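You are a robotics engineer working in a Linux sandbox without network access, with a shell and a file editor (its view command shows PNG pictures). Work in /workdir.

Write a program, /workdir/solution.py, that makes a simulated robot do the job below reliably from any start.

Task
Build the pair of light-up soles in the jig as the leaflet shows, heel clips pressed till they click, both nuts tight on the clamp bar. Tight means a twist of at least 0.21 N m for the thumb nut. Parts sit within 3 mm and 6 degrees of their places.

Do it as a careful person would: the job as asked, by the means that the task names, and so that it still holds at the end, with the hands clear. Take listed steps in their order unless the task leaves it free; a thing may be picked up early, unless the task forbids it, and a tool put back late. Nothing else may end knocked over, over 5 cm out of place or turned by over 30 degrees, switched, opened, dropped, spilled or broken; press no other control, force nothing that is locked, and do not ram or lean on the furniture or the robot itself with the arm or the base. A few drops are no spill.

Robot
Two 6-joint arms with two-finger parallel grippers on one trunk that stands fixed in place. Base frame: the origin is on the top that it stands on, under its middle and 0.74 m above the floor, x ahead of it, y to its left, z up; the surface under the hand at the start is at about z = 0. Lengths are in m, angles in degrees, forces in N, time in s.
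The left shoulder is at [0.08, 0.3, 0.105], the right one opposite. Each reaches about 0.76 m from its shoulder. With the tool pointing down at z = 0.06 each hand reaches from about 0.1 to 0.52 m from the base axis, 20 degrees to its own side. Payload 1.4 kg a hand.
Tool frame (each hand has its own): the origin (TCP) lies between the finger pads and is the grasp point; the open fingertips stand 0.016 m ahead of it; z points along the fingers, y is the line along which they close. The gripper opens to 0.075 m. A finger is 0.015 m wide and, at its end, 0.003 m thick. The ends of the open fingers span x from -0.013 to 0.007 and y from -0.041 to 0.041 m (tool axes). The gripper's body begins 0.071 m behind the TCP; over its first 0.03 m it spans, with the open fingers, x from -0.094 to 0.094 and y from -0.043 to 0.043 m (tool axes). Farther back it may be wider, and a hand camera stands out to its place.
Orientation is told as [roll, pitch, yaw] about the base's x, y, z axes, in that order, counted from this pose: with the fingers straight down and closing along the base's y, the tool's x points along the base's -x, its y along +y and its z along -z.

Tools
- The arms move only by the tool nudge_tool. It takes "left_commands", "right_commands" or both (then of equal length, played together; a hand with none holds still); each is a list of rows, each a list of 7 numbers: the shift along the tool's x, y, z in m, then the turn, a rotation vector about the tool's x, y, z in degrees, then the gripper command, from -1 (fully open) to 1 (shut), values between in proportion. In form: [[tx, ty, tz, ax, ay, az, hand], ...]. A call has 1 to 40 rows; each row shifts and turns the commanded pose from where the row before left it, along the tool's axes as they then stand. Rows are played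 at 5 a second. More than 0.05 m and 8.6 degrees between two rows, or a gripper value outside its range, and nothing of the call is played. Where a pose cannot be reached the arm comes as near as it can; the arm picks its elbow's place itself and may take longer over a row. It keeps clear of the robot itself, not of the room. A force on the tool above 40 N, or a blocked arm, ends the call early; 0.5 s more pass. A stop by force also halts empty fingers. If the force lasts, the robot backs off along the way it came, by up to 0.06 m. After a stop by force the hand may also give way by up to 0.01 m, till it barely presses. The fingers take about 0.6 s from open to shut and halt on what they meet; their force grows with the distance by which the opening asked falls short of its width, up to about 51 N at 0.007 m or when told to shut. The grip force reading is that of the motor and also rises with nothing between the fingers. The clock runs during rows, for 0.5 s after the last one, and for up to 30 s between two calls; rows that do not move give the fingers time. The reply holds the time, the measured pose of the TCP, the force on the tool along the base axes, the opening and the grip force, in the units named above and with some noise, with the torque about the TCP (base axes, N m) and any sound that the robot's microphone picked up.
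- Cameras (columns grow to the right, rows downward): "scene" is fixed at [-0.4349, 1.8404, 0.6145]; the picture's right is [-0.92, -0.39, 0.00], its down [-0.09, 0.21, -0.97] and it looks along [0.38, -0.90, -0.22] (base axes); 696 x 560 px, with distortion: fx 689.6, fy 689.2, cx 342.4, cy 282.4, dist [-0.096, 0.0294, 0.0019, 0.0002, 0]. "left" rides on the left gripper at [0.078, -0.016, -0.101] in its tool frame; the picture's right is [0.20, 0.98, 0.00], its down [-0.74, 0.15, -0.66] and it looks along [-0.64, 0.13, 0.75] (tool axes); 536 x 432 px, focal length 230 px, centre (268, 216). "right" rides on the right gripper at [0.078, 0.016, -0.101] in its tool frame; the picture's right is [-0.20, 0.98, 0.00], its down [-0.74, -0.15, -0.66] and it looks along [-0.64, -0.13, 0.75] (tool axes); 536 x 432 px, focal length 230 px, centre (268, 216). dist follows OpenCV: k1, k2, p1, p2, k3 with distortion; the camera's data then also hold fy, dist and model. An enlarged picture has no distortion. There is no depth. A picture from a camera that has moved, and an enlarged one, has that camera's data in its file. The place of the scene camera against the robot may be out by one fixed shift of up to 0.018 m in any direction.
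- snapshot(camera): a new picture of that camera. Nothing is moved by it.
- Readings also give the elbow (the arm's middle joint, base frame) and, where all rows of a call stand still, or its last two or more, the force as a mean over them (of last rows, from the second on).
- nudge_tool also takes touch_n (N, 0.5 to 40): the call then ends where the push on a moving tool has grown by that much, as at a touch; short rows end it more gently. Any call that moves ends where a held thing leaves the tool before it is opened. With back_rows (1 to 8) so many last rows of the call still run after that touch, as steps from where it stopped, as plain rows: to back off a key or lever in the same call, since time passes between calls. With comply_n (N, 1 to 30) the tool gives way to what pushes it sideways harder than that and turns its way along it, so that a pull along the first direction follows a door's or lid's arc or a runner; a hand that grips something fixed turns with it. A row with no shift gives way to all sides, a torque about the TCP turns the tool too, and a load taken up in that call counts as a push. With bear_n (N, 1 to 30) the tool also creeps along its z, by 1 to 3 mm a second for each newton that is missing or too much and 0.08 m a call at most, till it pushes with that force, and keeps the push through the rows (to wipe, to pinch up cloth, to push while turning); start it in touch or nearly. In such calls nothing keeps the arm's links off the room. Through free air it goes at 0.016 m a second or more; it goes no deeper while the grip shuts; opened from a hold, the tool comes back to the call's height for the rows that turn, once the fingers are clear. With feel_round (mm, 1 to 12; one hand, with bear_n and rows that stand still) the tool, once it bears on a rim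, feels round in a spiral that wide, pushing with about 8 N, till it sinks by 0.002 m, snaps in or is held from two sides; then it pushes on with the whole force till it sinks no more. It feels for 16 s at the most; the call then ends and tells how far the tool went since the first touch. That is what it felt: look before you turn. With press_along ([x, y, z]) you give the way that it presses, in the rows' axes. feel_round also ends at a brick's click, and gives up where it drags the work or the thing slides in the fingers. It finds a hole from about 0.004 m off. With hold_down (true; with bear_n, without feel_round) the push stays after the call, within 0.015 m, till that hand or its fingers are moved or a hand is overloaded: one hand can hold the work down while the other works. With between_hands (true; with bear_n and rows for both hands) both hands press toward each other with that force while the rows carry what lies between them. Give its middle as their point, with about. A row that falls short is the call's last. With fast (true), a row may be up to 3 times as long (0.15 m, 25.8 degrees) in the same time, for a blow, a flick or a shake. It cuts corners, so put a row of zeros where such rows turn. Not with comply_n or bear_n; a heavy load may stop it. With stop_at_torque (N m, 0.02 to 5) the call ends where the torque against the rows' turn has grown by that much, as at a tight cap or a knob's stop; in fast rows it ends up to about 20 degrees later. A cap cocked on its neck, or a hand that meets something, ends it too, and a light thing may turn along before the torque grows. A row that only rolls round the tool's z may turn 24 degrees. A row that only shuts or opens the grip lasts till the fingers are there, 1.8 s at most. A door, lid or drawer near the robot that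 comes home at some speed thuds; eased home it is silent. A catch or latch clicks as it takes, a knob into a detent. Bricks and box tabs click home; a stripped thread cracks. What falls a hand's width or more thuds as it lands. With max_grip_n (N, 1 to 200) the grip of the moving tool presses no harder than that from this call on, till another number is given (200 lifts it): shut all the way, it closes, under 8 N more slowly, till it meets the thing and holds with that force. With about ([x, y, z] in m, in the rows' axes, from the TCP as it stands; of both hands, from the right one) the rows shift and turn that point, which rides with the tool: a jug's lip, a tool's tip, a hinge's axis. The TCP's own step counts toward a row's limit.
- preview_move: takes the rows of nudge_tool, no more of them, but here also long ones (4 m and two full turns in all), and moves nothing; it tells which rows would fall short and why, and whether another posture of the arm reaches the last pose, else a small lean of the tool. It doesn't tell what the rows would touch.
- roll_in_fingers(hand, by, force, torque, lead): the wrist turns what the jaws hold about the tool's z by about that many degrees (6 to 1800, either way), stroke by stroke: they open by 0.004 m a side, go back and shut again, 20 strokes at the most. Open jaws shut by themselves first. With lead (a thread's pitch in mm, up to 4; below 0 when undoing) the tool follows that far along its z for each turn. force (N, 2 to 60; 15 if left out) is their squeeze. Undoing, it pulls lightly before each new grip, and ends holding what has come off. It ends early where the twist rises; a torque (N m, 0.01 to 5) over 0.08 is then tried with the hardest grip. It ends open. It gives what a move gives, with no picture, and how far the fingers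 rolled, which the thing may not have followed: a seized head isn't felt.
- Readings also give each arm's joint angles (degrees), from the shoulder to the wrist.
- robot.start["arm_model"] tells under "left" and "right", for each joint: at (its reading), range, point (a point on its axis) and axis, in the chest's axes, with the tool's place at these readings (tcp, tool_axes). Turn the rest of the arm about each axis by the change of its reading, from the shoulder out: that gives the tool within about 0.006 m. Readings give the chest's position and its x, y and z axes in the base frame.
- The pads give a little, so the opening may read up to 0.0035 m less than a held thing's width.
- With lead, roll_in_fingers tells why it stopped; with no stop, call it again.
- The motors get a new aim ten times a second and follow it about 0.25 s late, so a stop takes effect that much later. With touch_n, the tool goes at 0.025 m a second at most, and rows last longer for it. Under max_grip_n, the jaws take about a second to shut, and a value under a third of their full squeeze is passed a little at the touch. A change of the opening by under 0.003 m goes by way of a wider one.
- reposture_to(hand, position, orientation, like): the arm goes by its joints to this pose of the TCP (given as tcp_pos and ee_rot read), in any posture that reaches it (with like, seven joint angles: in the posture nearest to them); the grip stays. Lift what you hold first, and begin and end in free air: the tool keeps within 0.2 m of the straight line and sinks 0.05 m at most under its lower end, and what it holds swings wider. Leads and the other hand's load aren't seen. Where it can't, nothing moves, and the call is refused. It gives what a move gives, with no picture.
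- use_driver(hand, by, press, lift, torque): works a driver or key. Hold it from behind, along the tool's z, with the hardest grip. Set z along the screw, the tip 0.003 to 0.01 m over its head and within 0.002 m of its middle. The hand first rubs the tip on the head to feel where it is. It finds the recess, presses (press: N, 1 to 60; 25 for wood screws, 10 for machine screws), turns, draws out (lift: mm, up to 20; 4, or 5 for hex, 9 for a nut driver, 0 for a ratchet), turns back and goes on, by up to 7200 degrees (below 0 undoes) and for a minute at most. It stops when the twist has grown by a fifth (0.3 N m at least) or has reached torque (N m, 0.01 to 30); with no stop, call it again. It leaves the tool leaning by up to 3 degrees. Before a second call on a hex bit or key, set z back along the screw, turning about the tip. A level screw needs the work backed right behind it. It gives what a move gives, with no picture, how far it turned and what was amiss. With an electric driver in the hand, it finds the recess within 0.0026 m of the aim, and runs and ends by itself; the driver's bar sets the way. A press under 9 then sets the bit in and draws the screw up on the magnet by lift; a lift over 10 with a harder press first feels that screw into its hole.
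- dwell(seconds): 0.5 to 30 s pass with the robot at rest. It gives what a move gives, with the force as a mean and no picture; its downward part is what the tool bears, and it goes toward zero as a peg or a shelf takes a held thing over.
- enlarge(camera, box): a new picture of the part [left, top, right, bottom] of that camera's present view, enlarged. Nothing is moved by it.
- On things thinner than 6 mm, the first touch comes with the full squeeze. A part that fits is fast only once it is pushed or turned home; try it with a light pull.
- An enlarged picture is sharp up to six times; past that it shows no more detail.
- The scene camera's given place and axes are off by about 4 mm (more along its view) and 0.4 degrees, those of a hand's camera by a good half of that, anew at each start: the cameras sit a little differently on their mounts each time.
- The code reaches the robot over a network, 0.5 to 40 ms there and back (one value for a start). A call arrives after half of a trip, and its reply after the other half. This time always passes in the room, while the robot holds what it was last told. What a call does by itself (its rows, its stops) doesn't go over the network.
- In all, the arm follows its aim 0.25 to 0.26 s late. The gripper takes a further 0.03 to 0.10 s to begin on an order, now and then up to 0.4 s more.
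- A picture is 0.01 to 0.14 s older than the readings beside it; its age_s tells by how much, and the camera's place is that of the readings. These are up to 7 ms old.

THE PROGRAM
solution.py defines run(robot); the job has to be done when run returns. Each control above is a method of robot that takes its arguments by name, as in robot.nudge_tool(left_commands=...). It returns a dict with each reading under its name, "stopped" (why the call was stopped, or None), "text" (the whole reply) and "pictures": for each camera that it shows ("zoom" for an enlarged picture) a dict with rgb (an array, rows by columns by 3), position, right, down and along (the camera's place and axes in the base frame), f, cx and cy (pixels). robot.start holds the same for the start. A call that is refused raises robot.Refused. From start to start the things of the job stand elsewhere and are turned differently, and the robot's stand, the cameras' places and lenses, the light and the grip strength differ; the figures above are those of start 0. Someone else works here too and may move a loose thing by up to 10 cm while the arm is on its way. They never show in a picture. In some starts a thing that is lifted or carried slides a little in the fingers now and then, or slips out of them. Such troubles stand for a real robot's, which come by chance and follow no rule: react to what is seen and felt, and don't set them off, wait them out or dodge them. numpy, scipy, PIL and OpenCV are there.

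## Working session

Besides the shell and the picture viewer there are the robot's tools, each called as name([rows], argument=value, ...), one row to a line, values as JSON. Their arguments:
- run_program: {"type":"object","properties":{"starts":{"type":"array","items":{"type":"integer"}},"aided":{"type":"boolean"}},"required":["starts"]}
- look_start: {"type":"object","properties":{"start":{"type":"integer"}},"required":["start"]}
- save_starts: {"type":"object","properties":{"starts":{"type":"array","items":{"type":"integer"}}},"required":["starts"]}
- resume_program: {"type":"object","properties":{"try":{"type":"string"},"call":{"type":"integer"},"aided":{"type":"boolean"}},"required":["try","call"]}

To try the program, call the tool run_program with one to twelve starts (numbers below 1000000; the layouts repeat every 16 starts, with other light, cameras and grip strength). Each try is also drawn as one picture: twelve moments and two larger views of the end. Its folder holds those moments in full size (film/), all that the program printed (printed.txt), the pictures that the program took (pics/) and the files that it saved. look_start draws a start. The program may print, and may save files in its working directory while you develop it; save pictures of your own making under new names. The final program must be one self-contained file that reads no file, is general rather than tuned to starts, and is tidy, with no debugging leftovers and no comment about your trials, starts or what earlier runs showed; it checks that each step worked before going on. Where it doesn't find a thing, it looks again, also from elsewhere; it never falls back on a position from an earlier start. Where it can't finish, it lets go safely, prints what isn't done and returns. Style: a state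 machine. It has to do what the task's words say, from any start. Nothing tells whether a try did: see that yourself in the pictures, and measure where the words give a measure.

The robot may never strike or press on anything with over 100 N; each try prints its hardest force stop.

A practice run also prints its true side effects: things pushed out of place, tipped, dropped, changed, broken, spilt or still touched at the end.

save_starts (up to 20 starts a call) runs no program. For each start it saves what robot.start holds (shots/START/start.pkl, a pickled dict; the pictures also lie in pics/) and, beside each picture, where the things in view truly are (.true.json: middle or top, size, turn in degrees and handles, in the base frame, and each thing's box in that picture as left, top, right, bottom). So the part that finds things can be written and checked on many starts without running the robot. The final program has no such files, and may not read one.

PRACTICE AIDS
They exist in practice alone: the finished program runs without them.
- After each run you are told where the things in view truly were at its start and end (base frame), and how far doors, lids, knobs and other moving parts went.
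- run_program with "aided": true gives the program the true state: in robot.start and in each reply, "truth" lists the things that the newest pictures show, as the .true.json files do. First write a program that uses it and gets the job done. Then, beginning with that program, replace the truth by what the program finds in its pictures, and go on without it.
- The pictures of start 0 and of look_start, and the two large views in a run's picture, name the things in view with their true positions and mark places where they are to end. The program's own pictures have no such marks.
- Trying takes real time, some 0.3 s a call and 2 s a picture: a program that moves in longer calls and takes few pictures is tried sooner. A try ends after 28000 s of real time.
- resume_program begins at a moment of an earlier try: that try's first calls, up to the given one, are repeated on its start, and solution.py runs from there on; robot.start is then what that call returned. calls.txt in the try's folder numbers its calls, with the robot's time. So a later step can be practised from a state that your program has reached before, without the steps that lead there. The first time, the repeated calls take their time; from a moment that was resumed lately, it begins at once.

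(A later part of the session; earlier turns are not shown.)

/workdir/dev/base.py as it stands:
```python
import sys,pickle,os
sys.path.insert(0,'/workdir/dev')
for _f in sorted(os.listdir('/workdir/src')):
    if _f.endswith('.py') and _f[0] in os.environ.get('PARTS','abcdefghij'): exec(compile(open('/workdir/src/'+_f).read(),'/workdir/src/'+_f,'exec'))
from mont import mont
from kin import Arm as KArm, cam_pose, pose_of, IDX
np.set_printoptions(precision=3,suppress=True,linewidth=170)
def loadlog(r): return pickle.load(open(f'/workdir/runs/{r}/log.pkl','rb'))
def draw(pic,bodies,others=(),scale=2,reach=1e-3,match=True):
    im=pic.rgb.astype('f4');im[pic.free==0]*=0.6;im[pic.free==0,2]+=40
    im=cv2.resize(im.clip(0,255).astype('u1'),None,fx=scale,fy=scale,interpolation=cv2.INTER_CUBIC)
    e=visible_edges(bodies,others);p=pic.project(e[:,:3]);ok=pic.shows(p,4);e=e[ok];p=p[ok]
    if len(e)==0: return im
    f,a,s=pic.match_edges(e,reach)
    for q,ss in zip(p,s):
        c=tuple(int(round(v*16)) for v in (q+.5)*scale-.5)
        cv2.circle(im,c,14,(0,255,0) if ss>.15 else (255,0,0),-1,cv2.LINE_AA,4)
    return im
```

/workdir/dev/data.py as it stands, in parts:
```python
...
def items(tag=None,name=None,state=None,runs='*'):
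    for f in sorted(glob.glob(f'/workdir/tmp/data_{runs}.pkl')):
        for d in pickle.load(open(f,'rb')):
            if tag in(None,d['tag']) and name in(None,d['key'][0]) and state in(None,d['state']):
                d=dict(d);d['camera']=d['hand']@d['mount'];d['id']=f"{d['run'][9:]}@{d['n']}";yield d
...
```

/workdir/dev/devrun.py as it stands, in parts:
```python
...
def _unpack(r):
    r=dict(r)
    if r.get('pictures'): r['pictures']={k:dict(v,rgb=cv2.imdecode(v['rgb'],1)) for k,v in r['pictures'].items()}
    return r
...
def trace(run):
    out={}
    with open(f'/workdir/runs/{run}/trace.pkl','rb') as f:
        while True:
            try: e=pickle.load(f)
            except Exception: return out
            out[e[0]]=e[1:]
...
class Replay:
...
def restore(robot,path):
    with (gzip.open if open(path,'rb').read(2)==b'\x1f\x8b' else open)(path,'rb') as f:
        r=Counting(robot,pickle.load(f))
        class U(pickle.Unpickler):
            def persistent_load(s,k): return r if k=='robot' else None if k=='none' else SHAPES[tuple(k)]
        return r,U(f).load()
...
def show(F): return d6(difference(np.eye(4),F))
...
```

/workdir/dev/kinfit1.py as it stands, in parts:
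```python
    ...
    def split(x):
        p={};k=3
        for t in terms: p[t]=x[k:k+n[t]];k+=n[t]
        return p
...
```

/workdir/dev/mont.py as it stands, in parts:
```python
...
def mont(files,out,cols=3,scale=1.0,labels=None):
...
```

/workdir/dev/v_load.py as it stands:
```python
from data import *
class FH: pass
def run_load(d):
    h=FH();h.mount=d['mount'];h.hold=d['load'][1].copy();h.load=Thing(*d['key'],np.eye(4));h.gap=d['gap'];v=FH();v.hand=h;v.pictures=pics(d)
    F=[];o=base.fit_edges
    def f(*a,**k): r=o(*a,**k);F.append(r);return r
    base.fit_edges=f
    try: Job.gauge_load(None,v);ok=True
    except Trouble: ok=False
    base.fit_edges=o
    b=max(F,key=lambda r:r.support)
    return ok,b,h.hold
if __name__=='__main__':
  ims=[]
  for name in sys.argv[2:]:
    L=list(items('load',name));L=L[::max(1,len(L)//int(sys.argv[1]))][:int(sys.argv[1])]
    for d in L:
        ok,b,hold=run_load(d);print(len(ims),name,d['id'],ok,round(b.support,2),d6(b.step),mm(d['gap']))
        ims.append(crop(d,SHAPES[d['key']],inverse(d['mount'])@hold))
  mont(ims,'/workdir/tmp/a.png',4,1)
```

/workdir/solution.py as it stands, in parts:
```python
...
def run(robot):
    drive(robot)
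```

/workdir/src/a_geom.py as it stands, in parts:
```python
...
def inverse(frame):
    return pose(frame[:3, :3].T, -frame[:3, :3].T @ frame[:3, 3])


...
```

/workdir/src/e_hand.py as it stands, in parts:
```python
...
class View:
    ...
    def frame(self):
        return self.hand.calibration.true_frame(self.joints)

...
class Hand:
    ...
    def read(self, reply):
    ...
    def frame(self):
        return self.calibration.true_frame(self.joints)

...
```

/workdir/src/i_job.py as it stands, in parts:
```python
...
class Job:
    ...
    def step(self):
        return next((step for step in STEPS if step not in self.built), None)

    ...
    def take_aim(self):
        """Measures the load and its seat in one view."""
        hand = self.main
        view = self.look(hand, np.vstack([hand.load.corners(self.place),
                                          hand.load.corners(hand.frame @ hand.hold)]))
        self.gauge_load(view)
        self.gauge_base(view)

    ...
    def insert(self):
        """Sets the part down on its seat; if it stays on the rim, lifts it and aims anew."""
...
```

```bash
cd /workdir; sed -n 704,800p runs/027_start56/log.txt | sed -E 's/ +/ /g' | grep "max_grip_n': 200" | awk 'NR%3==0' | cut -c1-150
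```

```text
 [1052] r {'max_grip_n': 200} at [314.91 -29.79 59.96 -0.08 -0.53 149. ] F [0.7 0.3 0.1] T 0.15 gap 26.2 
 [1055] r {'max_grip_n': 200} at [315.37 -30.03 60.05 0.05 -0.17 144.6 ] F [ 0.2 0.1 -0.5] T 0.19 gap 26.2 
 [1058] r {'max_grip_n': 200} at [315.45 -29.97 60.05 -0.03 -0.4 141. ] F [1.1 0.7 0.3] T 0.24 gap 26.2 
 [1061] r {'max_grip_n': 200} at [315.5 -30.7 59.95 -0.02 -0.12 136.71] F [-0.1 -1.8 -0.3] T 0.29 gap 26.2 
 [1064] r {'max_grip_n': 200} at [315.95 -30.03 60.03 -0.16 0.09 132.61] F [ 3.3 0.9 -0.1] T 0.38 gap 26.2 
 [1067] r {'max_grip_n': 200} at [316.38 -30.31 60.03 -0.27 0.04 128.91] F [0.5 0.8 0.3] T 0.51 gap 26.3 
 [1070] r {'max_grip_n': 200} at [316.39 -30.03 60.11 -0.36 0.26 125.01] F [ 1.3 1.5 -0.5] T 0.51 gap 26.3 
 [1073] r {'max_grip_n': 200} at [316.29 -29.87 60.3 -0.41 0.07 121.6 ] F [ 0.8 -0.3 0.2] T 0.66 gap 26.4 
 [1076] r {'max_grip_n': 200} at [316.36 -29.57 60.37 -0.43 0.14 117.6 ] F [1.7 1.4 0.4] T 0.72 gap 26.4 
 [1079] r {'max_grip_n': 200} at [316.36 -29.25 60.36 -0.52 -0.33 112.9 ] F [ 0.9 -0.3 0.5] T 0.7 gap 26.8 
 [1082] r {'max_grip_n': 200} at [316.05 -28.47 60.3 -0.37 -0.26 107.91] F [0.6 0. 0.4] T 0.64 gap 26.8 
 [1085] r {'max_grip_n': 200} at [315.77 -9.78 58.93 3.22 -4.81 100.23] F [ 0.2 0.6 -0.3] T 0.01 gap 0.1 stopped in row 3 (right hand): the held thing
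 [1088] r {'max_grip_n': 200} at [314.84 -12.78 59.42 3. -4.06 95.68] F [-0.3 -0.7 -0.4] T 0.0 gap 0.1 
 [1099] r {'max_grip_n': 200} at [315.28 -30.98 58.76 -0.05 0.03 153.7 ] F [ 0.6 -0.5 -0.3] T 0.16 gap 27.3 
 [1102] r {'max_grip_n': 200} at [315.25 -30.76 58.73 0.22 0.49 152.9 ] F [ 0.9 -0.8 -0.6] T 0.53 gap 27.3 
 [1105] r {'max_grip_n': 200} at [315.32 -30.62 59.12 0.28 0.61 149.31] F [ 1.2 -0.2 0.5] T 0.65 gap 27.6 
 [1108] r {'max_grip_n': 200} at [315.02 -30.28 59.12 0.35 0.27 144.41] F [ 1.6 -0.3 0.6] T 0.58 gap 28.0 
 [1111] r {'max_grip_n': 200} at [301.74 -17.13 57.38 5.17 -2.2 137.65] F [-0.5 -0.4 0. ] T 0.0 gap 0.0 stopped in row 3 (right hand): the held thing 
 [1114] r {'max_grip_n': 200} at [302.15 -18.86 57.89 4.56 -1.34 133.2 ] F [ 0.1 -1.2 -0.1] T -0.01 gap 0.0 
 [1117] r {'max_grip_n': 200} at [301.82 -19.51 58.41 4.37 -1.72 128.8 ] F [ 0.1 -0.2 -0.7] T -0.02 gap 0.0 
 [1120] r {'max_grip_n': 200} at [301.88 -19.85 57.36 4.55 -1.2 124.33] F [0.1 0.5 0.2] T 0.0 gap 0.0 
 [1123] r {'max_grip_n': 200} at [301.08 -20.24 58.44 4.45 -1.23 119.74] F [-1.8 -0.5 -0.8] T 0.04 gap 0.0 
 [1126] r {'max_grip_n': 200} at [301.83 -20.08 58.3 4.39 -0.82 115.36] F [ 0.1 -0.5 0.4] T 0.0 gap 0.0 
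 [1129] r {'max_grip_n': 200} at [300.87 -20.78 57.17 4.42 -0.76 110.78] F [-0.9 -0.8 0.4] T 0.01 gap 0.0 
 [1132] r {'max_grip_n': 200} at [301.39 -20.88 57.43 4.38 -0.64 106.19] F [ 0.7 -0.7 -0.5] T 0.01 gap 0.0 
 [1135] r {'max_grip_n': 200} at [301.89 -20.73 57.39 4.19 -0.2 101.79] F [-0.1 -0.4 -0.2] T -0.03 gap 0.0 
 [1138] r {'max_grip_n': 200} at [301.78 -21.86 58.37 4.23 -0.39 97.3 ] F [-0.1 0. 0.6] T 0.0 gap 0.0 
```

```bash
cd /workdir; for r in 57 61; do echo "#### $r"; grep -n "== fit ('thumb nut', -1)" runs/027_start$r/log.txt | head -1 | cut -d: -f1 | xargs -I{} sed -n '{},$p' runs/027_start$r/log.txt | sed -E 's/ +/ /g' | cut -c1-150 | grep -v "load n=\|gauge jig" | head -48; done
```

```text
#### 57
== fit ('thumb nut', -1) [1210] t=1666 
 -> rel [-3.28 2.63 35.33 -0.25 -0.83 -0. ]
 -> rel [ 1.06 1.01 19.4 -0.15 -0.14 0.33]
== insert ('thumb nut', -1) [1216] t=1676 
 [1220] settled [ 0.39 -0.06 -0.58 0.1 0.05 -0.27]
 [1221] r {'bear_n': 4} rel [-0.63 0.14 12.23 -0.13 -0. -0.27] F [1.1 0.8 4.3] T 0.02 gap 26.4 
 [1222] r {'bear_n': 4} rel [-0.55 0.12 12.15 -0.15 0.44 -0.08] F [-1.6 0. 2.8] T 0.0 gap 26.4 
 [1223] r {'bear_n': 4} rel [-0.55 0.12 12.15 -0.15 0.44 -0.08] F [-0.5 1. 5.5] T 0.0 gap 26.4 
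 [1224] r {'bear_n': 4} rel [-0.61 0.36 12.06 -0.09 0.71 -0.19] F [-0.6 0.8 5. ] T -0.02 gap 26.4 
 [1225] r {'bear_n': 4} rel [-0.62 0.47 12.05 -0.04 0.63 -0.18] F [-1.2 0.7 5.3] T -0.02 gap 26.4 
 [1228] settled [ 0.17 0.46 -0.99 0.18 0.17 0.03]
 -> rel [-0.06 -0.81 16.71 -0.16 -0.34 0.32]
 [1236] settled [-0.26 -0.13 0.11 0.03 -0.09 0.01]
 [1237] r {'bear_n': 4} rel [-0.13 0.21 11.71 -0.17 0.24 0.01] F [ 0.5 -0.4 5.6] T 0.01 gap 26.4 
 [1238] r {'bear_n': 4} rel [ 0.1 -0.02 11.54 -0.08 0.87 -0.31] F [-0.8 -0.1 3.6] T 0.0 gap 26.4 
 [1239] r {'bear_n': 4} rel [ 0.28 -0.2 11.54 -0.17 0.82 -0.31] F [-0.8 0.2 5. ] T -0.01 gap 26.4 
 [1240] r {'bear_n': 4} rel [ 0.03 0.56 11.52 -0.12 0.73 -0.41] F [-1. 0.6 3.2] T 0.0 gap 26.4 
 [1241] r {'bear_n': 4} rel [ 0.03 0.56 11.42 -0.12 0.73 -0.41] F [ 1.1 -0.2 4.4] T -0.03 gap 26.4 
 [1244] settled [ 0.22 -0.23 -0.99 0.02 0.01 0.01]
 -> rel [-0.21 0.69 17.16 -0.02 -0.13 0.04]
 [1246] settled [ 0.06 -0.38 0.17 0.07 0.11 0.04]
 [1247] r {'bear_n': 4} rel [-0.18 0.05 11.87 -0.13 0.05 0.04] F [1.3 0.7 4.1] T 0.03 gap 26.4 
 [1248] r {'bear_n': 4} rel [-0.11 0.36 11.76 -0.38 0.46 -0.27] F [-0.2 0.2 4.3] T -0.05 gap 26.4 
 [1249] r {'bear_n': 4} rel [-0.04 0.17 11.67 -0.38 0.47 -0.17] F [ 0.7 -0.3 5. ] T -0.01 gap 26.4 
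 [1250] r {'bear_n': 4} rel [-0.01 0.29 11.77 -0.43 0.55 -0.07] F [-2.1 -0.8 4.5] T 0.02 gap 26.4 
 [1251] r {'bear_n': 4} rel [ 0.02 0.2 11.67 -0.43 0.55 -0.07] F [-0.6 -0.7 5. ] T -0.04 gap 26.4 
 [1255] settled [ 0.31 0.13 0.47 0.12 -0.19 -0.06]
 -> rel [-0.6 -0.09 18.24 -0.26 0.08 -0.13]
 [1258] settled [ 0.08 0.15 0.47 -0.12 -0.04 -0.03]
 [1259] r {'bear_n': 4} rel [-0.11 0.93 11.75 -0.01 0.24 -0.14] F [0.8 0.7 2. ] T 0.01 gap 26.4 
 [1260] r {'bear_n': 4} rel [-0.07 0.73 11.66 -0.06 0.32 -0.14] F [ 0.5 -1. 4.1] T 0.01 gap 26.4 
 [1261] r {'bear_n': 4} rel [-0.04 1.11 11.57 -0.21 1.15 -0.36] F [-0.3 0.1 5. ] T 0.0 gap 26.4 
 [1262] r {'bear_n': 4} rel [-0.04 1.11 11.57 -0.21 1.15 -0.36] F [-0.3 0.5 4.3] T -0.02 gap 26.4 
 [1263] r {'bear_n': 4} rel [ 0.04 1.09 11.58 0.02 0.96 -0.16] F [-1.9 0.7 3.3] T -0.05 gap 26.4 
 [1264] r {'bear_n': 4} rel [-0.03 1.28 11.58 0.02 0.95 -0.16] F [-0.6 0.5 4.3] T -0.02 gap 26.4 
 [1268] settled [ 0.21 0.1 0.96 0.13 -0.29 0.07]
 -> rel [ 0.53 0.44 18.74 -0.22 0.02 -0. ]
 [1273] settled [-0.15 -0.36 -0.25 0.07 0.08 -0.2 ]
 [1274] r {'bear_n': 4} rel [-0.02 0.43 11.55 -0.09 -0.02 -0.2 ] F [ 0.9 -0.2 5. ] T -0.02 gap 26.4 
 [1275] r {'bear_n': 4} rel [-0.04 0.55 11.36 -0.23 0.59 -0.42] F [-0.5 0.6 3.1] T -0.01 gap 26.4 
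 [1276] r {'bear_n': 4} rel [ 0.09 0.5 11.36 -0.23 0.59 -0.42] F [-1.6 0.2 4.6] T 0.01 gap 26.4 
 [1277] r {'bear_n': 4} rel [ 0. 0.58 11.36 -0.12 0.42 -0.31] F [-0.9 -0.1 4.5] T 0.01 gap 26.4 
 [1278] r {'bear_n': 4} rel [-0.02 0.57 11.36 -0.18 0.51 -0.32] F [-0.6 -0.5 5.7] T 0.01 gap 26.4 
 [1282] settled [ 0.28 -0.28 -0.04 -0.01 -0.03 -0. ]
 -> rel [-2.26 -0.22 17.45 -0.11 0.01 0.21]
 [1290] settled [-0.58 -0.25 0.15 -0.01 0.02 -0.09]
 [1291] r {'bear_n': 4} rel [-0.06 0.2 11.25 -0.14 0.24 -0.09] F [1.8 0.8 5.3] T 0.01 gap 26.4 
 [1292] r {'bear_n': 4} rel [ 0.13 0.23 11.05 -0.54 0.91 -0.31] F [-0.9 -0.2 3.7] T -0.01 gap 26.4 
#### 61
== fit ('thumb nut', -1) [1233] t=1703 
 -> rel [ 5.22 0.63 36.97 0.19 0.79 0.13]
 -> rel [ 0.58 0.26 19.13 0.05 0.49 0.25]
== insert ('thumb nut', -1) [1239] t=1709 
 [1241] settled [-0.04 -0.1 -0.01 0.05 -0.11 -0.16]
 [1242] r {'bear_n': 4} rel [-0. -0.53 12.3 0.16 -0.15 -0.16] F [1.2 1. 5.2] T 0.0 gap 27.8 
 [1243] r {'bear_n': 4} rel [-0.06 -0.83 12.04 0.68 -1.22 -0.48] F [-0.2 -0.2 4.8] T 0.01 gap 27.8 
 [1244] r {'bear_n': 4} rel [-0.06 -0.83 12.04 0.68 -1.22 -0.48] F [-1.4 0. 4.5] T 0.0 gap 27.8 
 [1245] r {'bear_n': 4} rel [-0.18 -0.81 12.24 0.6 -1.27 -0.38] F [-1. 0.2 4.4] T -0.04 gap 27.8 
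 [1246] r {'bear_n': 4} rel [-0.18 -0.81 12.24 0.6 -1.27 -0.38] F [-0.6 0.5 5. ] T -0.03 gap 27.8 
 [1249] settled [ 0.01 -0.43 -1.34 -0.08 0.17 -0.06]
 -> rel [ 0.11 -0.51 16.47 -0.05 0.1 0.06]
 [1251] settled [-0.14 -0.27 -0.53 0.01 0.11 0.06]
 [1252] r {'bear_n': 4} rel [ 0.06 -0.34 12.12 0.18 -0.23 0.16] F [ 0.8 -0.2 4.7] T 0.01 gap 27.8 
 [1253] r {'bear_n': 4} rel [ 0.33 -1.03 11.94 0.27 -0.52 0.15] F [-0.7 0.8 3.8] T -0.04 gap 27.8 
 [1254] r {'bear_n': 4} rel [ 0.28 -0.94 11.94 0.27 -0.52 0.15] F [1. 0.3 4.6] T 0.02 gap 27.8 
 [1255] r {'bear_n': 4} rel [ 0.28 -1.3 11.95 0.33 -0.6 -0.05] F [-1.1 0.5 3.5] T 0.0 gap 27.8 
 [1256] r {'bear_n': 4} rel [ 0.18 -1.12 11.95 0.33 -0.6 -0.05] F [-2.1 0. 3.4] T 0.02 gap 28.0 
 [1258] settled [ 0.4 -0.29 -1.31 -0.08 -0.09 0.16]
 -> rel [ 1.61 0.17 16.78 -0.18 0.1 0.16]
 [1263] settled [ 0.35 0.08 -0.5 0.02 0.1 -0.14]
 [1264] r {'bear_n': 4} rel [-0.32 -0.28 12.64 0.14 -0.15 -0.14] F [2.7 0. 2.3] T 0.01 gap 28.0 
 [1265] r {'bear_n': 4} rel [-0.56 0.14 12.4 0.34 -0.59 -0.55] F [-0.3 -0.9 4.4] T -0.01 gap 28.0 
 [1266] r {'bear_n': 4} rel [-0.4 -0.12 12.4 0.34 -0.59 -0.55] F [-0.1 0.5 4.6] T -0.01 gap 28.0 
 [1267] r {'bear_n': 4} rel [-0.3 -0.75 12.31 0.46 -0.77 -0.15] F [-1.6 -0.2 3.2] T 0.01 gap 28.0 
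 [1268] r {'bear_n': 4} rel [-0.21 -0.7 12.31 0.46 -0.77 -0.15] F [0.3 0.1 5.3] T 0.02 gap 28.0 
 [1272] settled [ 0.52 0.64 0.29 0.3 0.22 -0.04]
 -> rel [ 0.42 1.48 16.97 0.05 0.23 0.27]
 [1278] settled [ 0.25 0.07 0.59 -0.01 -0.14 0.06]
 [1279] r {'bear_n': 4} rel [-0.35 -0.74 10.99 0.01 -0.05 0.06] F [ 1.2 -0.1 5.4] T -0.01 gap 28.0 
== screw ('thumb nut', -1) [1279] t=1758 
 [1282] r {'fast': True} at [ 314.7 -271.61 61.12 0.07 0.44 106.37] F [-0.4 -0.1 -0.1] T -0.03 gap 43.0 
 [1283] settled [-0.82 -0.96 -1.36 -0.1 -0.09 -0.14]
 [1284] r {'max_grip_n': 14} at [ 316.43 -270.11 63.63 -0.43 -0.47 106.69] F [-0.3 -0.3 -0.6] T -0.03 gap 7.0 
!! screw: the thumb nut is not on its stud
== recover ('thumb nut', -1) [1284] t=1766 
== choose ('thumb nut', -1) [1286] t=1770 
== approach ('thumb nut', -1) [1286] t=1770 right final thing [ 314.66 -270.4 57.22 -0.53 -0.29 -30.94] grasp [ 0. 0. 5.5 0. 0. 130. ] gap 47.1
 [1289] spot n=11 sup 0.43 seen 169 step [ 1.36 2.9 -8. -0.97 -1.87 -0.37] 
== search ('thumb nut', -1) [1289] t=1772 
== choose ('thumb nut', -1) [1291] t=1778 
!! choose: no hand can take the thumb nut from where it lies
== recover ('thumb nut', -1) [1297] t=1778 
== choose ('thumb nut', -1) [1297] t=1778 
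!! choose: no hand can take the thumb nut from where it lies
== recover ('thumb nut', -1) [1303] t=1778 
== choose ('thumb nut', -1) [1303] t=1778 
!! choose: no hand can take the thumb nut from where it lies
```

```bash
cd /workdir; python3 dev/st.py $(ls runs | grep '^02[4-7]') nut bar
```

```text
Traceback (most recent call last):
  File "/workdir/dev/st.py", line 7, in <module>
    for l in open(f'/workdir/runs/{run}/log.txt'):
             ~~~~^^^^^^^^^^^^^^^^^^^^^^^^^^^^^^^^
FileNotFoundError: [Errno 2] No such file or directory: '/workdir/runs/025_start48/log.txt'
```

```bash
cd /workdir; python3 dev/st.py $(ls runs | grep '^02[47]') nut; ls runs/027_start61/ | grep -v "^ck_" | head -30; ls runs/027_start61/pics | tail -12
```

```text
# thumb nut
   56@898  15.4>14.8 / 15.7>15.3 / 15.8>15.2 / 15.8>15.4 / 16.3>16.1 / 16.0>8.5 | end -0.5 -1.2 8.5 | ld 0.98
   57@1062 8.3 | end -0.6 0.8 8.3 | ld 0.97 | z0.7 t0.3 firm 1.00 d0.1
   57@1210 12.2>12.1 / 11.7>11.4 / 11.9>11.7 / 11.8>11.6 / 11.6>11.4 / 11.2>11.1 | end -0.1 0.7 11.1 | ld 0.98
   57@1317 10.7 | end -0.3 0.8 10.7 | ld 0.98
   59@835  15.9>8.3 | end -0.5 0.3 8.3 | ld 0.96 | z-0.1 t1.0 firm 1.00 d0.2
   59@1139 16.9>16.5 / 16.3>16.0 / 17.0>9.1 | end 0.0 -0.9 9.1 | ld 0.91 | z0.9 t0.4 firm 1.00 d0.5
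   60@896  15.0>14.5 / 9.6>7.7 | end 0.7 -1.0 7.7 | ld 0.97
   61@1001 15.7>15.3 / 16.1>15.7 / 16.0>8.4 | end -1.6 -0.6 8.4 | ld 0.97 | z0.8 t0.7 firm 1.00 d0.3
   61@1233 12.3>12.2 / 12.1>11.9 / 12.6>12.3 / 11.0 | end -0.3 -0.7 11.0 | ld 0.96
   62@864  7.8,7.5 | end -0.6 -0.8 7.5 | ld 0.98 | z1.3 t0.6 firm 1.00 d0.2
   62@985  8.0,6.3 | end 1.5 0.2 6.3 | ld 0.97 | z0.9 t0.6 firm 1.00 d0.4
   63@958  7.7,7.3 | end 0.3 -0.4 7.3 | ld 1.00 | z0.8 t0.7 firm 1.00 d0.5
   63@1065 7.5,7.5 | end 0.7 0.1 7.5 | ld 0.97 | z0.3 t0.7 firm 0.99 d0.8
calls.txt
film
film.png
log.txt
pics
printed.txt
solution.py
trace.pkl
v0580_trouble.png
v0708_shank0.4.png
v0739_shank0.4.png
v0943_trouble.png
v1274_jig1.5.png
v1284_trouble.png
v1289_spot.png
v1297_trouble.png
v1303_trouble.png
v1309_trouble.png
968_zoom.json
968_zoom.png
980_right.json
980_right.png
981_zoom.json
981_zoom.png
983_right.json
983_right.png
984_zoom.json
984_zoom.png
999_right.json
999_right.png
```

```bash
cd /workdir; cat dev/mont.py; ls runs/027_start61/pics | grep -E "^1(0[01]|2[3-9])" | grep png | tr '\n' ' '; python3 - <<'E'
import sys;sys.path.insert(0,'/workdir/dev')
from PIL import Image
import glob,numpy as np
fs=[f for n in (1007,1021,1239,1251,1260,1274,1289) for f in glob.glob(f'/workdir/runs/027_start61/pics/{n}_zoom.png')]
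print(fs)
E
```

```text
import sys
from PIL import Image, ImageDraw
def mont(files,out,cols=3,scale=1.0,labels=None):
    ims=[Image.open(f).convert('RGB') if isinstance(f,str) else Image.fromarray(f) for f in files]
    if scale!=1: ims=[i.resize((int(i.width*scale),int(i.height*scale)),Image.LANCZOS) for i in ims]
    w=max(i.width for i in ims);h=max(i.height for i in ims)
    cols=min(cols,len(ims))
    rows=(len(ims)+cols-1)//cols
    W=Image.new('RGB',(w*cols,h*rows))
    d=ImageDraw.Draw(W)
    for k,i in enumerate(ims):
        W.paste(i,((k%cols)*w,(k//cols)*h))
        lab=labels[k] if labels else (files[k].split('/')[-1] if isinstance(files[k],str) else str(k))
        d.text(((k%cols)*w+3,(k//cols)*h+3),lab,fill=(255,255,0))
    W.save(out)
if __name__=='__main__':
    mont(sys.argv[4:],sys.argv[1],int(sys.argv[2]),float(sys.argv[3]))
1001_right.png 1002_zoom.png 1013_right.png 1014_zoom.png 1016_right.png 1017_zoom.png 101_right.png 124_right.png 126_right.png 1278_right.png 1279_zoom.png 1282_right.png 1283_zoom.png 1293_right.png 1294_zoom.png 1296_right.png 1297_zoom.png []
```

```bash
cd /workdir; cat > dev/v_tr.py <<'E'
"""v_tr.py RUN cols scale n n n: pictures of a run's trace"""
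import sys;sys.path.insert(0,'/workdir/dev')
from devrun import *
from devrun import _unpack
tr=trace(sys.argv[1]);ims=[];labs=[]
for n in map(int,sys.argv[4:]):
    for k,p in _unpack(tr[n][2])['pictures'].items(): ims.append(p['rgb']);labs.append(f'{n} {k}')
mont(ims,'/workdir/tmp/a.png',int(sys.argv[2]),float(sys.argv[3]),labs)
E
python3 dev/v_tr.py 027_start61 3 1 1007 1238 1239 1274 1288 1289
```

```text
(no output)
```

View /workdir/tmp/a.png

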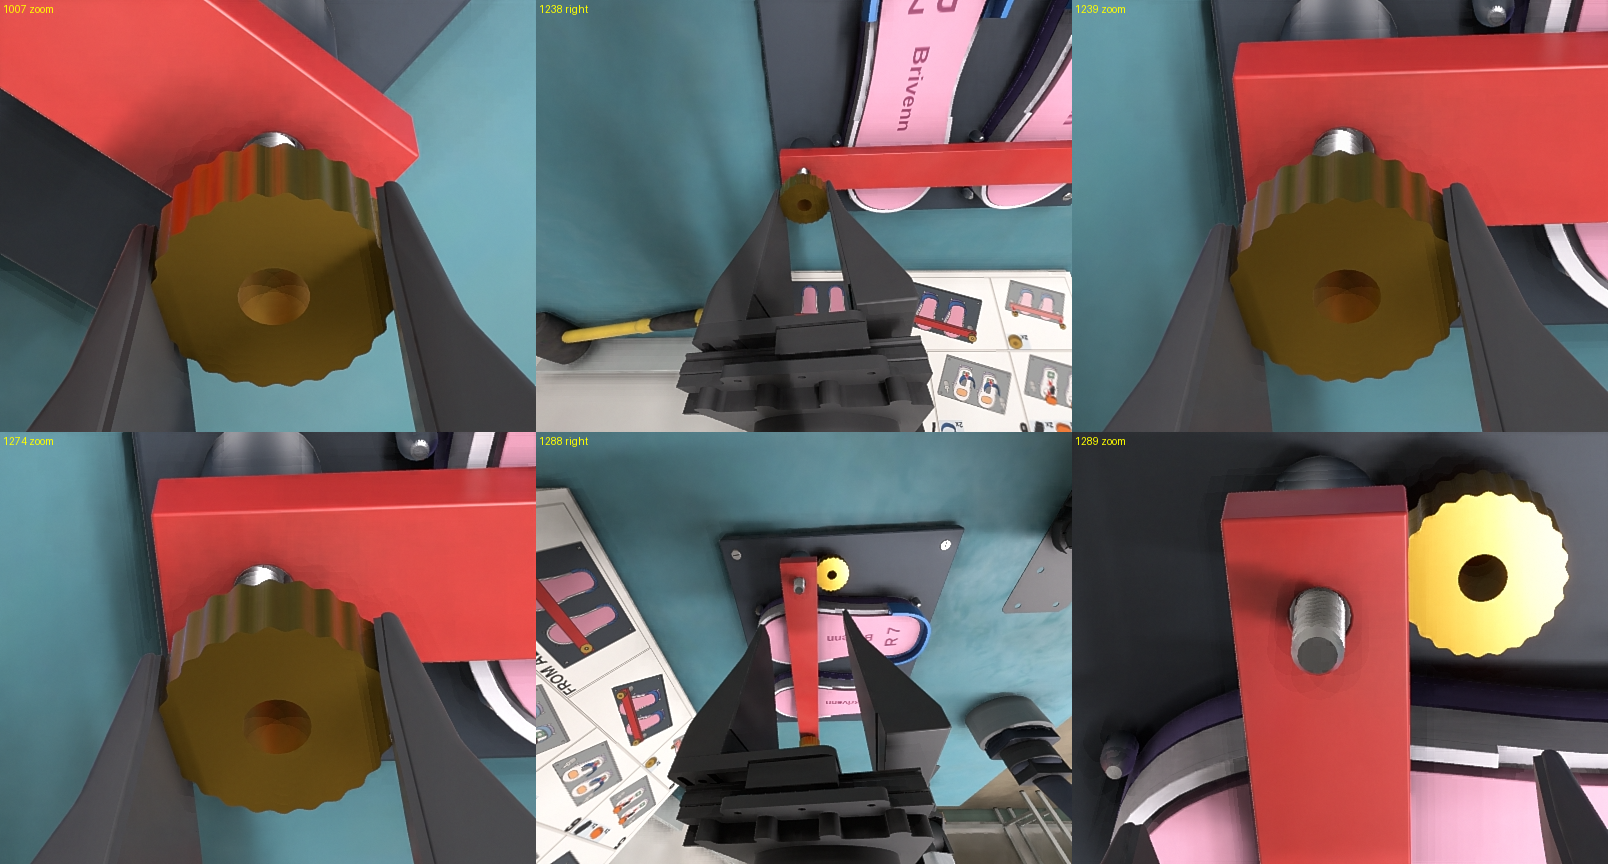

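```bash
cd /workdir; for r in 57 61 62 63 59; do echo "#### $r"; grep -n "== fit ('thumb nut', -1)" runs/027_start$r/log.txt | head -1 | cut -d: -f1 | xargs -I{} sed -n '{},$p' runs/027_start$r/log.txt | sed -E 's/ +/ /g' | cut -c1-150 | grep  "load n=\|gauge jig" | head -6; done
```

```text
#### 57
 [1213] load n=1 sup 1.00 seen 103 step [-0.47 0.25 0.07 -0.01 0.36 -0.02] 
 [1213] gauge jig z1.5 sup 0.94 seen 418 step [-1.9 1.79 1.93 -0.81 0.08 -0.28]
 [1216] load n=1 sup 1.00 seen 104 step [-0.11 0.03 0.13 0.05 0.12 -0.02] 
 [1216] gauge jig z1.5 sup 0.86 seen 504 step [ 0.63 0.14 -0.29 -0.28 0.28 -0.26]
 [1230] load n=1 sup 0.98 seen 106 step [-0.03 0. 0.03 0.02 0.09 -0.01] 
 [1230] gauge jig z1.5 sup 0.83 seen 498 step [ 0.3 -0.48 0.17 -0.09 -0. -0.3 ]
#### 61
 [1236] load n=1 sup 1.00 seen 103 step [ 0.6 0.14 0.23 -0.03 0.14 -0.03] 
 [1236] gauge jig z1.5 sup 0.94 seen 406 step [-1.77 1.79 0.98 -0.64 -0.26 -0.34]
 [1239] load n=1 sup 0.96 seen 104 step [-0.12 0.04 0.12 0.01 0.13 -0.03] 
 [1239] gauge jig z1.5 sup 0.79 seen 489 step [-0.33 0.18 0.39 -0.12 0.19 -0.05]
 [1251] load n=1 sup 0.98 seen 105 step [-0.03 -0.01 0.07 0.02 -0.01 -0.03] 
 [1251] gauge jig z1.5 sup 0.80 seen 477 step [ 0.38 -0.14 0.16 -0.06 0.06 -0.15]
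#### 62
 [988] load n=1 sup 1.00 seen 106 step [ 0.54 0.16 0.04 -0.06 0.39 -0.03] 
 [988] gauge jig z1.5 sup 0.96 seen 415 step [-1.07 1.69 1.04 -0.48 -0.13 -0.15]
 [991] load n=1 sup 0.97 seen 106 step [-0.04 -0. 0.05 -0.03 0.1 -0.01] 
 [991] gauge jig z1.5 sup 0.87 seen 459 step [-0.15 0.2 -0.22 -0.2 -0.11 -0.14]
 [1096] gauge jig z1.5 sup 0.87 seen 1196 step [ 0.49 -0.72 -0.22 0.37 0.19 0.37]
#### 63
 [1068] load n=1 sup 0.97 seen 109 step [-0.2 0.23 -0.18 -0.03 0.54 0.03] 
 [1068] gauge jig z1.5 sup 0.92 seen 427 step [-1.03 0.53 0.53 -0.42 0.14 -0.24]
 [1071] load n=1 sup 1.00 seen 109 step [ 0.02 -0.01 -0.03 -0. 0.04 0.01] 
 [1071] gauge jig z1.5 sup 0.87 seen 516 step [ 0.46 -0.4 0.17 0.37 0.12 0.32]
 [1388] gauge jig z1.5 sup 0.71 seen 890 step [ 0.18 -0.44 -0.57 0.24 -0.06 -0.19]
#### 59
 [1142] load n=1 sup 0.98 seen 106 step [-0.52 -0.22 0.13 0.07 0.07 0.01] 
 [1142] gauge jig z1.5 sup 0.97 seen 309 step [-0.53 2.54 -0.19 0.09 0.06 0.52]
 [1145] load n=1 sup 0.96 seen 108 step [-0.18 -0.03 0.2 0.03 0.17 0.02] 
 [1145] gauge jig z1.5 sup 0.90 seen 372 step [ 1.3 0.46 -0.89 0.07 0.07 0.14]
 [1158] load n=8 sup 0.91 seen 108 step [-0.07 -0.02 0.09 0.05 0.06 0.03] 
 [1158] gauge jig z1.5 sup 0.87 seen 450 step [ 0.32 -0.54 0.36 -0.09 0.1 -0.37]
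```

View /workdir/runs/027_start61/v1274_jig1.5.png

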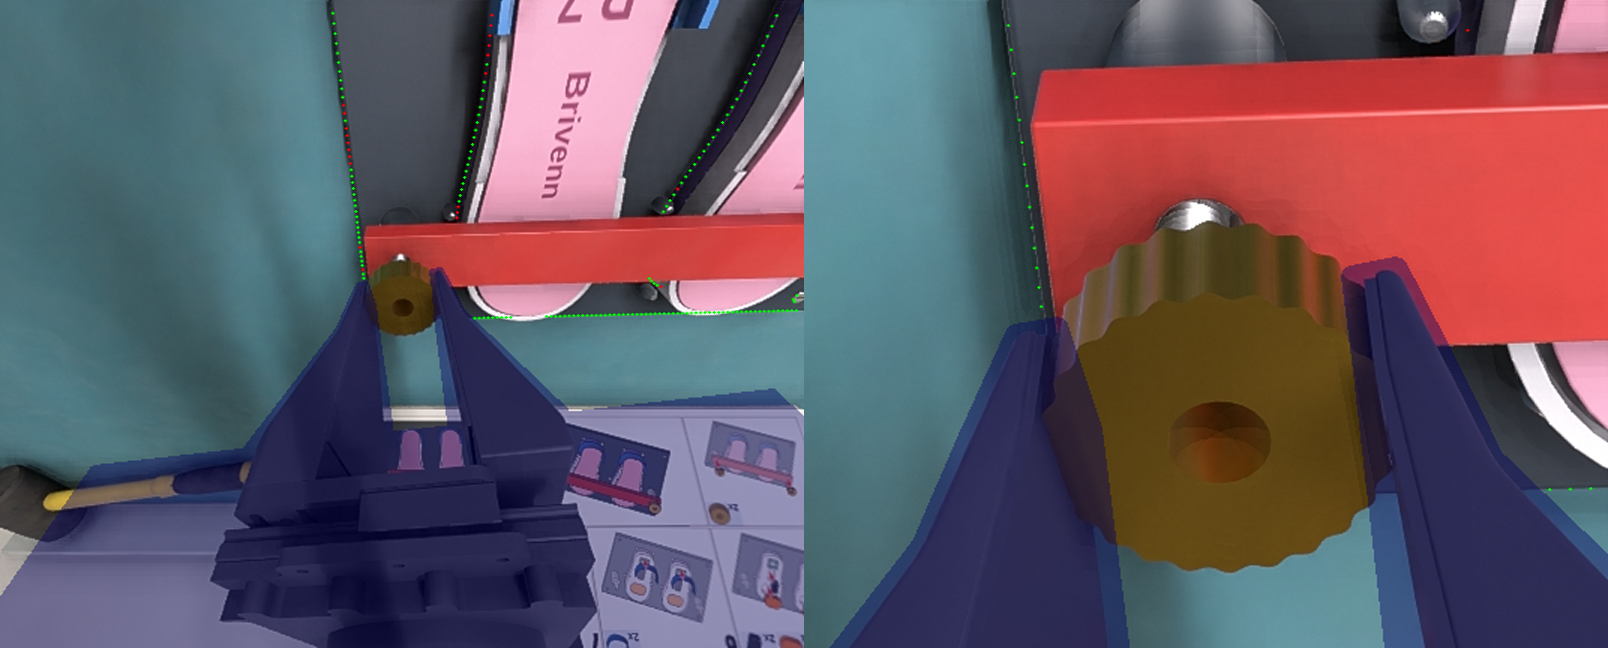

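```bash
cd /workdir; cat dev/harvest.py dev/data.py dev/ev.py; diff -r src bak/src3 && echo same; df -h . | tail -1; du -sh runs tmp
```

```text
"""replays runs with the code they ran (SRC) and stores the inputs of the measuring steps"""
from jobrun import *
import glob
def key(shape): return next(k for k,v in SHAPES.items() if v is shape)
def packpic(p): return dict(png=cv2.imencode('.png',p.rgb,[cv2.IMWRITE_PNG_COMPRESSION,1])[1],free=np.packbits(p.free),focal=p.focal,centre=p.centre,bench=p.bench)
def harvest(run):
    D=[];cache={}
    def rec(tag,job,view,thing,frame,**k):
        if id(view) not in cache: cache[id(view)]=(view,[packpic(p) for p in view.pictures])
        h=view.hand
        others=[(key(o.shape),o.frame.copy()) for o in job.bench.things if o not in(thing,h.load) and o.distance(frame[:3,3])<.2]
        D.append(dict(tag=tag,run=run,n=job.robot.n,state=job.state,pics=cache[id(view)][1],key=key(thing.shape),frame=frame.copy(),hand=view.frame,mount=h.mount,gap=h.gap,others=others,load=h.load and (key(h.load.shape),h.hold.copy()),**k))
    o=dict(gl=Job.gauge_load,sp=Job.spot,g=Job.gauge)
    def gl(j,v): rec('load',j,v,v.hand.load,v.frame@v.hand.hold);return o['gl'](j,v)
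    def sp(j,v,t): rec('spot',j,v,t,t.frame,tilt=np.sqrt(v.hand.calibration.spread[3,3]));return o['sp'](j,v,t)
    def g(j,v,t,d,r): rec('gauge',j,v,t,t.frame,doubt=d,reach=r);return o['g'](j,v,t,d,r)
    Job.gauge_load,Job.spot,Job.gauge=gl,sp,g
    ck=sorted(glob.glob(f'/workdir/runs/{run}/ck_*choose.pkl'),key=lambda f:int(f.split('_')[-2]))[0]
    base.print=lambda *a:None
    import jobrun;jobrun.save=lambda *a:None;jobrun.pic=lambda *a:None
    offline(run,os.path.basename(ck)[3:-4])
    Job.gauge_load,Job.spot,Job.gauge=o['gl'],o['sp'],o['g']
    pickle.dump(D,open(f'/workdir/tmp/data_{run}.pkl','wb'));print(run,len(D))
if __name__=='__main__':
    for r in sys.argv[1:]: harvest(r)
from devrun import *
import glob
def unpic(d):
    rgb=cv2.imdecode(d['png'],1);p=Picture(dict(rgb=rgb,f=d['focal'],cx=d['centre'][0]+.5,cy=d['centre'][1]+.5),d['bench'])
    p.free=np.unpackbits(d['free'])[:p.free.size].reshape(p.free.shape);return p
def items(tag=None,name=None,state=None,runs='*'):
    for f in sorted(glob.glob(f'/workdir/tmp/data_{runs}.pkl')):
        for d in pickle.load(open(f,'rb')):
            if tag in(None,d['tag']) and name in(None,d['key'][0]) and state in(None,d['state']):
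                d=dict(d);d['camera']=d['hand']@d['mount'];d['id']=f"{d['run'][9:]}@{d['n']}";yield d
def pics(d):
    if 'P' not in d: d['P']=[unpic(p) for p in d['pics']]
    return d['P']
def others_of(d):
    tc=inverse(d['camera']);o=[(SHAPES[k],tc@f) for k,f in d['others']]
    if d['load'] and d['tag']!='load': o.append((SHAPES[d['load'][0]],inverse(d['mount'])@d['load'][1]))
    return o
def crop(d,shape,frame,others=(),size=400,which=-1):
    p=pics(d)[which];e=visible_edges([(shape,frame)],others);px=p.project(e[:,:3]);ok=p.shows(px,4)
    if not ok.any(): return np.zeros((size,size,3),'u1')
    px=px[ok];c=(px.min(0)+px.max(0))/2;w=np.ptp(px,axis=0).max()*1.15+10;k=size/w
    im=draw(p,[(shape,frame)],others,scale=k)
    return cv2.getRectSubPix(im,(size,size),tuple(float(x) for x in c*k))
from v_load import *
import collections
def run_spot(d,reach=5*MM):
    tc=inverse(d['camera']);start=tc@d['frame'];tilt=np.clip(2*d['tilt'],1.5*DEG,4*DEG)
    return fit_edges(pics(d),[(SHAPES[d['key']],start)],start,[10*MM,10*MM,tilt*.15,tilt,tilt,8*DEG],reach)
def run_gauge(d,doubt=None):
    start=inverse(d['camera'])@d['frame']
    return fit_edges(pics(d),[(SHAPES[d['key']],start)],start,np.array(doubt or d['doubt'])*([MM]*3+[DEG]*3),d['reach'],others_of(d))
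def one(d):
    if d['tag']=='load': b=run_load(d)[1]
    elif d['tag']=='spot': b=run_spot(d)
    else: b=run_gauge(d)
    return (d['tag'],d['key'][0],d['state'] if d['tag']=='gauge' else '',d.get('doubt',[0]*3)[2]),d['id'],b.support,b.seen,d6(b.step)
if __name__=='__main__':
    import multiprocessing as mp
    sel=sys.argv[1].split(',') if len(sys.argv)>1 else None
    L=[d for d in items() if sel is None or d['key'][0].split()[-1] in sel]
    L=[d for i,d in enumerate(L) if d['key'][0]!='jig' or i%5==0]
    with mp.Pool(2) as p: R=p.map(one,L,8)
    G=collections.defaultdict(list)
    for k,*r in R: G[k].append(r)
    for k in sorted(G):
        s=np.array([r[1] for r in G[k]]);st=np.array([r[3] for r in G[k]]);w=np.argsort(s)[:2]
        print(' '.join(map(str,k)).ljust(30),f'n{len(s):3d} sup med {np.median(s):.2f} p10 {np.percentile(s,10):.2f}',' '.join(f'{G[k][i][0]}:{s[i]:.2f}' for i in w),f'| z {np.median(st[:,2]):.1f}±{1.48*np.median(abs(st[:,2]-np.median(st[:,2]))):.1f}')
same
/dev/vda        252G  7.7G   74G  10% /
4.0G	runs
2.3G	tmp
```

```bash
cd /workdir; cat > dev/aimtest.py <<'E'
"""open-loop replay of the fits of some runs with the present measuring code"""
from devrun import *
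from devrun import _unpack
import glob,collections,multiprocessing as mp
PREP=[lambda job:None]
def cks(run): return sorted([(int(f.split('/')[-1].split('_')[1]),f.split('/')[-1][:-4].split('_',2)[2],f) for f in glob.glob(f'/workdir/runs/{run}/ck_*.pkl')],key=lambda c:(c[0],os.path.getmtime(c[2])))
def walk(run,names=None,each=None):
    C=cks(run);rp=Replay(run);out=[]
    for i,(n,state,f) in enumerate(C):
        if state!='fit': continue
        end=next((c for c in C[i+1:] if c[1] not in('insert','snap')),None)
        if end is None: continue
        robot,job=restore(rp,f);name=job.step[0];hand=job.main
        if names and name.split()[-1] not in names: continue
        PREP[0](job)
        rec=dict(id=f'{run[9:]}@{n}',name=name,side=job.step[1],end=end[1],pecks=[],aims=[],last=None);new=True;k=n
        while k<end[0]:
            k+=1;call,kw,r=rp.tr[k]
            if call=='snapshot':
                rp.n=k-1
                try: job.take_aim()
                except Trouble as e: rec['trouble']=str(e);break
                k=rp.n;rec['aims'].append(show(inverse(job.place)@hand.frame@hand.hold))
                if each: each(job,rec,k)
            elif call=='nudge_tool':
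                hand.read(r)
                if 'bear_n' in kw:
                    rel=show(inverse(job.place)@hand.frame@hand.hold);rec['last']=rel
                    if new: rec['pecks'].append([])
                    rec['pecks'][-1].append(rel);new=False
                else: new=True
        out.append(rec)
    return out
def _w(a): return walk(*a)
RUNS=[f'027_start{i}' for i in range(56,64)]
def test(names=None,runs=RUNS,verbose=True):
    with mp.Pool(2) as p: R=sum(p.map(_w,[(r,names) for r in runs],1),[])
    G=collections.defaultdict(list)
    for r in R: G[r['name']].append(r)
    for name,L in G.items():
        good=np.array([r['last'][:3] for r in L if r['last'] is not None and r['end'] in('let_go','screw') and 'trouble' not in r])
        print(f'# {name}: n={len(good)} end mean',good.mean(0).round(2),'sd',good.std(0).round(2),'troubles',sum('trouble' in r for r in L))
        if verbose:
            for r in L:
                if r['pecks']: print('  ',r['id'].ljust(8),f"{r['side']:2d}",' / '.join('%.1f,%.1f,%.1f'%tuple(p[0][:3])+('>%.1f'%p[-1][2] if len(p)>2 else '') for p in r['pecks'][:6]),'| end %.1f %.1f %.1f'%tuple(r['last'][:3]),r['end'],r.get('trouble',''))
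    return R
if __name__=='__main__': test(sys.argv[1].split(',') if len(sys.argv)>1 else None,verbose=len(sys.argv)>1)
E
cd dev; time python3 aimtest.py; time python3 aimtest.py nut
```

```text
# outsole: n=16 end mean [ 0.45  0.33 -0.25] sd [0.6  0.55 0.58] troubles 0
# midsole: n=16 end mean [-0.03  0.12 -0.02] sd [0.79 0.43 0.25] troubles 0
# light module: n=16 end mean [ 0.15 -0.    6.34] sd [0.68 0.49 0.73] troubles 0
# gel pad: n=14 end mean [-0.29  0.18  6.64] sd [0.98 0.73 1.08] troubles 5
# arch shank: n=14 end mean [0.02 0.05 6.85] sd [0.61 0.43 1.36] troubles 0
# heel clip: n=14 end mean [-0.11  0.35 -0.62] sd [0.37 0.42 0.34] troubles 0
# insole: n=14 end mean [0.56 0.15 1.12] sd [0.61 0.32 0.66] troubles 0
# clamp bar: n=7 end mean [ 0.51 -0.85 -0.41] sd [1.17 1.27 0.56] troubles 0
# thumb nut: n=12 end mean [-0.1  -0.27  8.38] sd [0.79 0.68 1.3 ] troubles 0
# thumb nut: n=12 end mean [-0.1  -0.27  8.38] sd [0.79 0.68 1.3 ] troubles 0
   56@898    1 0.9,1.2,15.4>14.8 / 0.4,-0.4,15.7>15.3 / -0.2,-0.1,15.8>15.2 / -0.1,-0.1,15.8>15.4 / 0.3,0.2,16.3>16.1 / -0.1,-0.1,16.0>8.5 | end -0.5 -1.2 8.5 screw 
   57@1062   1 -0.6,0.8,8.3 | end -0.6 0.8 8.3 screw 
   57@1210  -1 -0.6,0.1,12.2>12.1 / -0.1,0.2,11.7>11.4 / -0.2,0.1,11.9>11.7 / -0.1,0.9,11.8>11.6 / -0.0,0.4,11.6>11.4 / -0.1,0.2,11.2>11.1 | end -0.1 0.7 11.1 recover 
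   57@1317  -1 -0.3,0.8,10.7 | end -0.3 0.8 10.7 screw 
   59@835    1 -1.1,1.5,15.9>8.3 | end -0.5 0.3 8.3 screw 
   59@1139  -1 0.5,0.4,16.9>16.5 / -0.1,0.5,16.3>16.0 / -0.7,0.7,17.0>9.1 | end 0.0 -0.9 9.1 screw 
   60@896    1 1.1,1.3,15.0>14.5 / 0.2,-1.2,9.6>7.7 | end 0.7 -1.0 7.7 screw 
   61@1001   1 0.4,-0.1,15.7>15.3 / 0.8,0.0,16.1>15.7 / -0.2,-0.0,16.0>8.4 | end -1.6 -0.6 8.4 screw 
   61@1233  -1 -0.0,-0.5,12.3>12.2 / 0.1,-0.3,12.1>11.9 / -0.3,-0.3,12.6>12.3 / -0.3,-0.7,11.0 | end -0.3 -0.7 11.0 screw 
   62@864    1 -0.4,-0.7,7.8 | end -0.6 -0.8 7.5 screw 
   62@985   -1 1.7,-0.5,8.0 | end 1.5 0.2 6.3 screw 
   63@958    1 0.6,-1.0,7.7 | end 0.3 -0.4 7.3 screw 
   63@1065  -1 0.7,-0.0,7.5 | end 0.7 0.1 7.5 screw 
real	1m0.035s
user	1m44.678s
sys	0m0.786s

real	0m6.014s
user	0m10.110s
sys	0m0.568s
```

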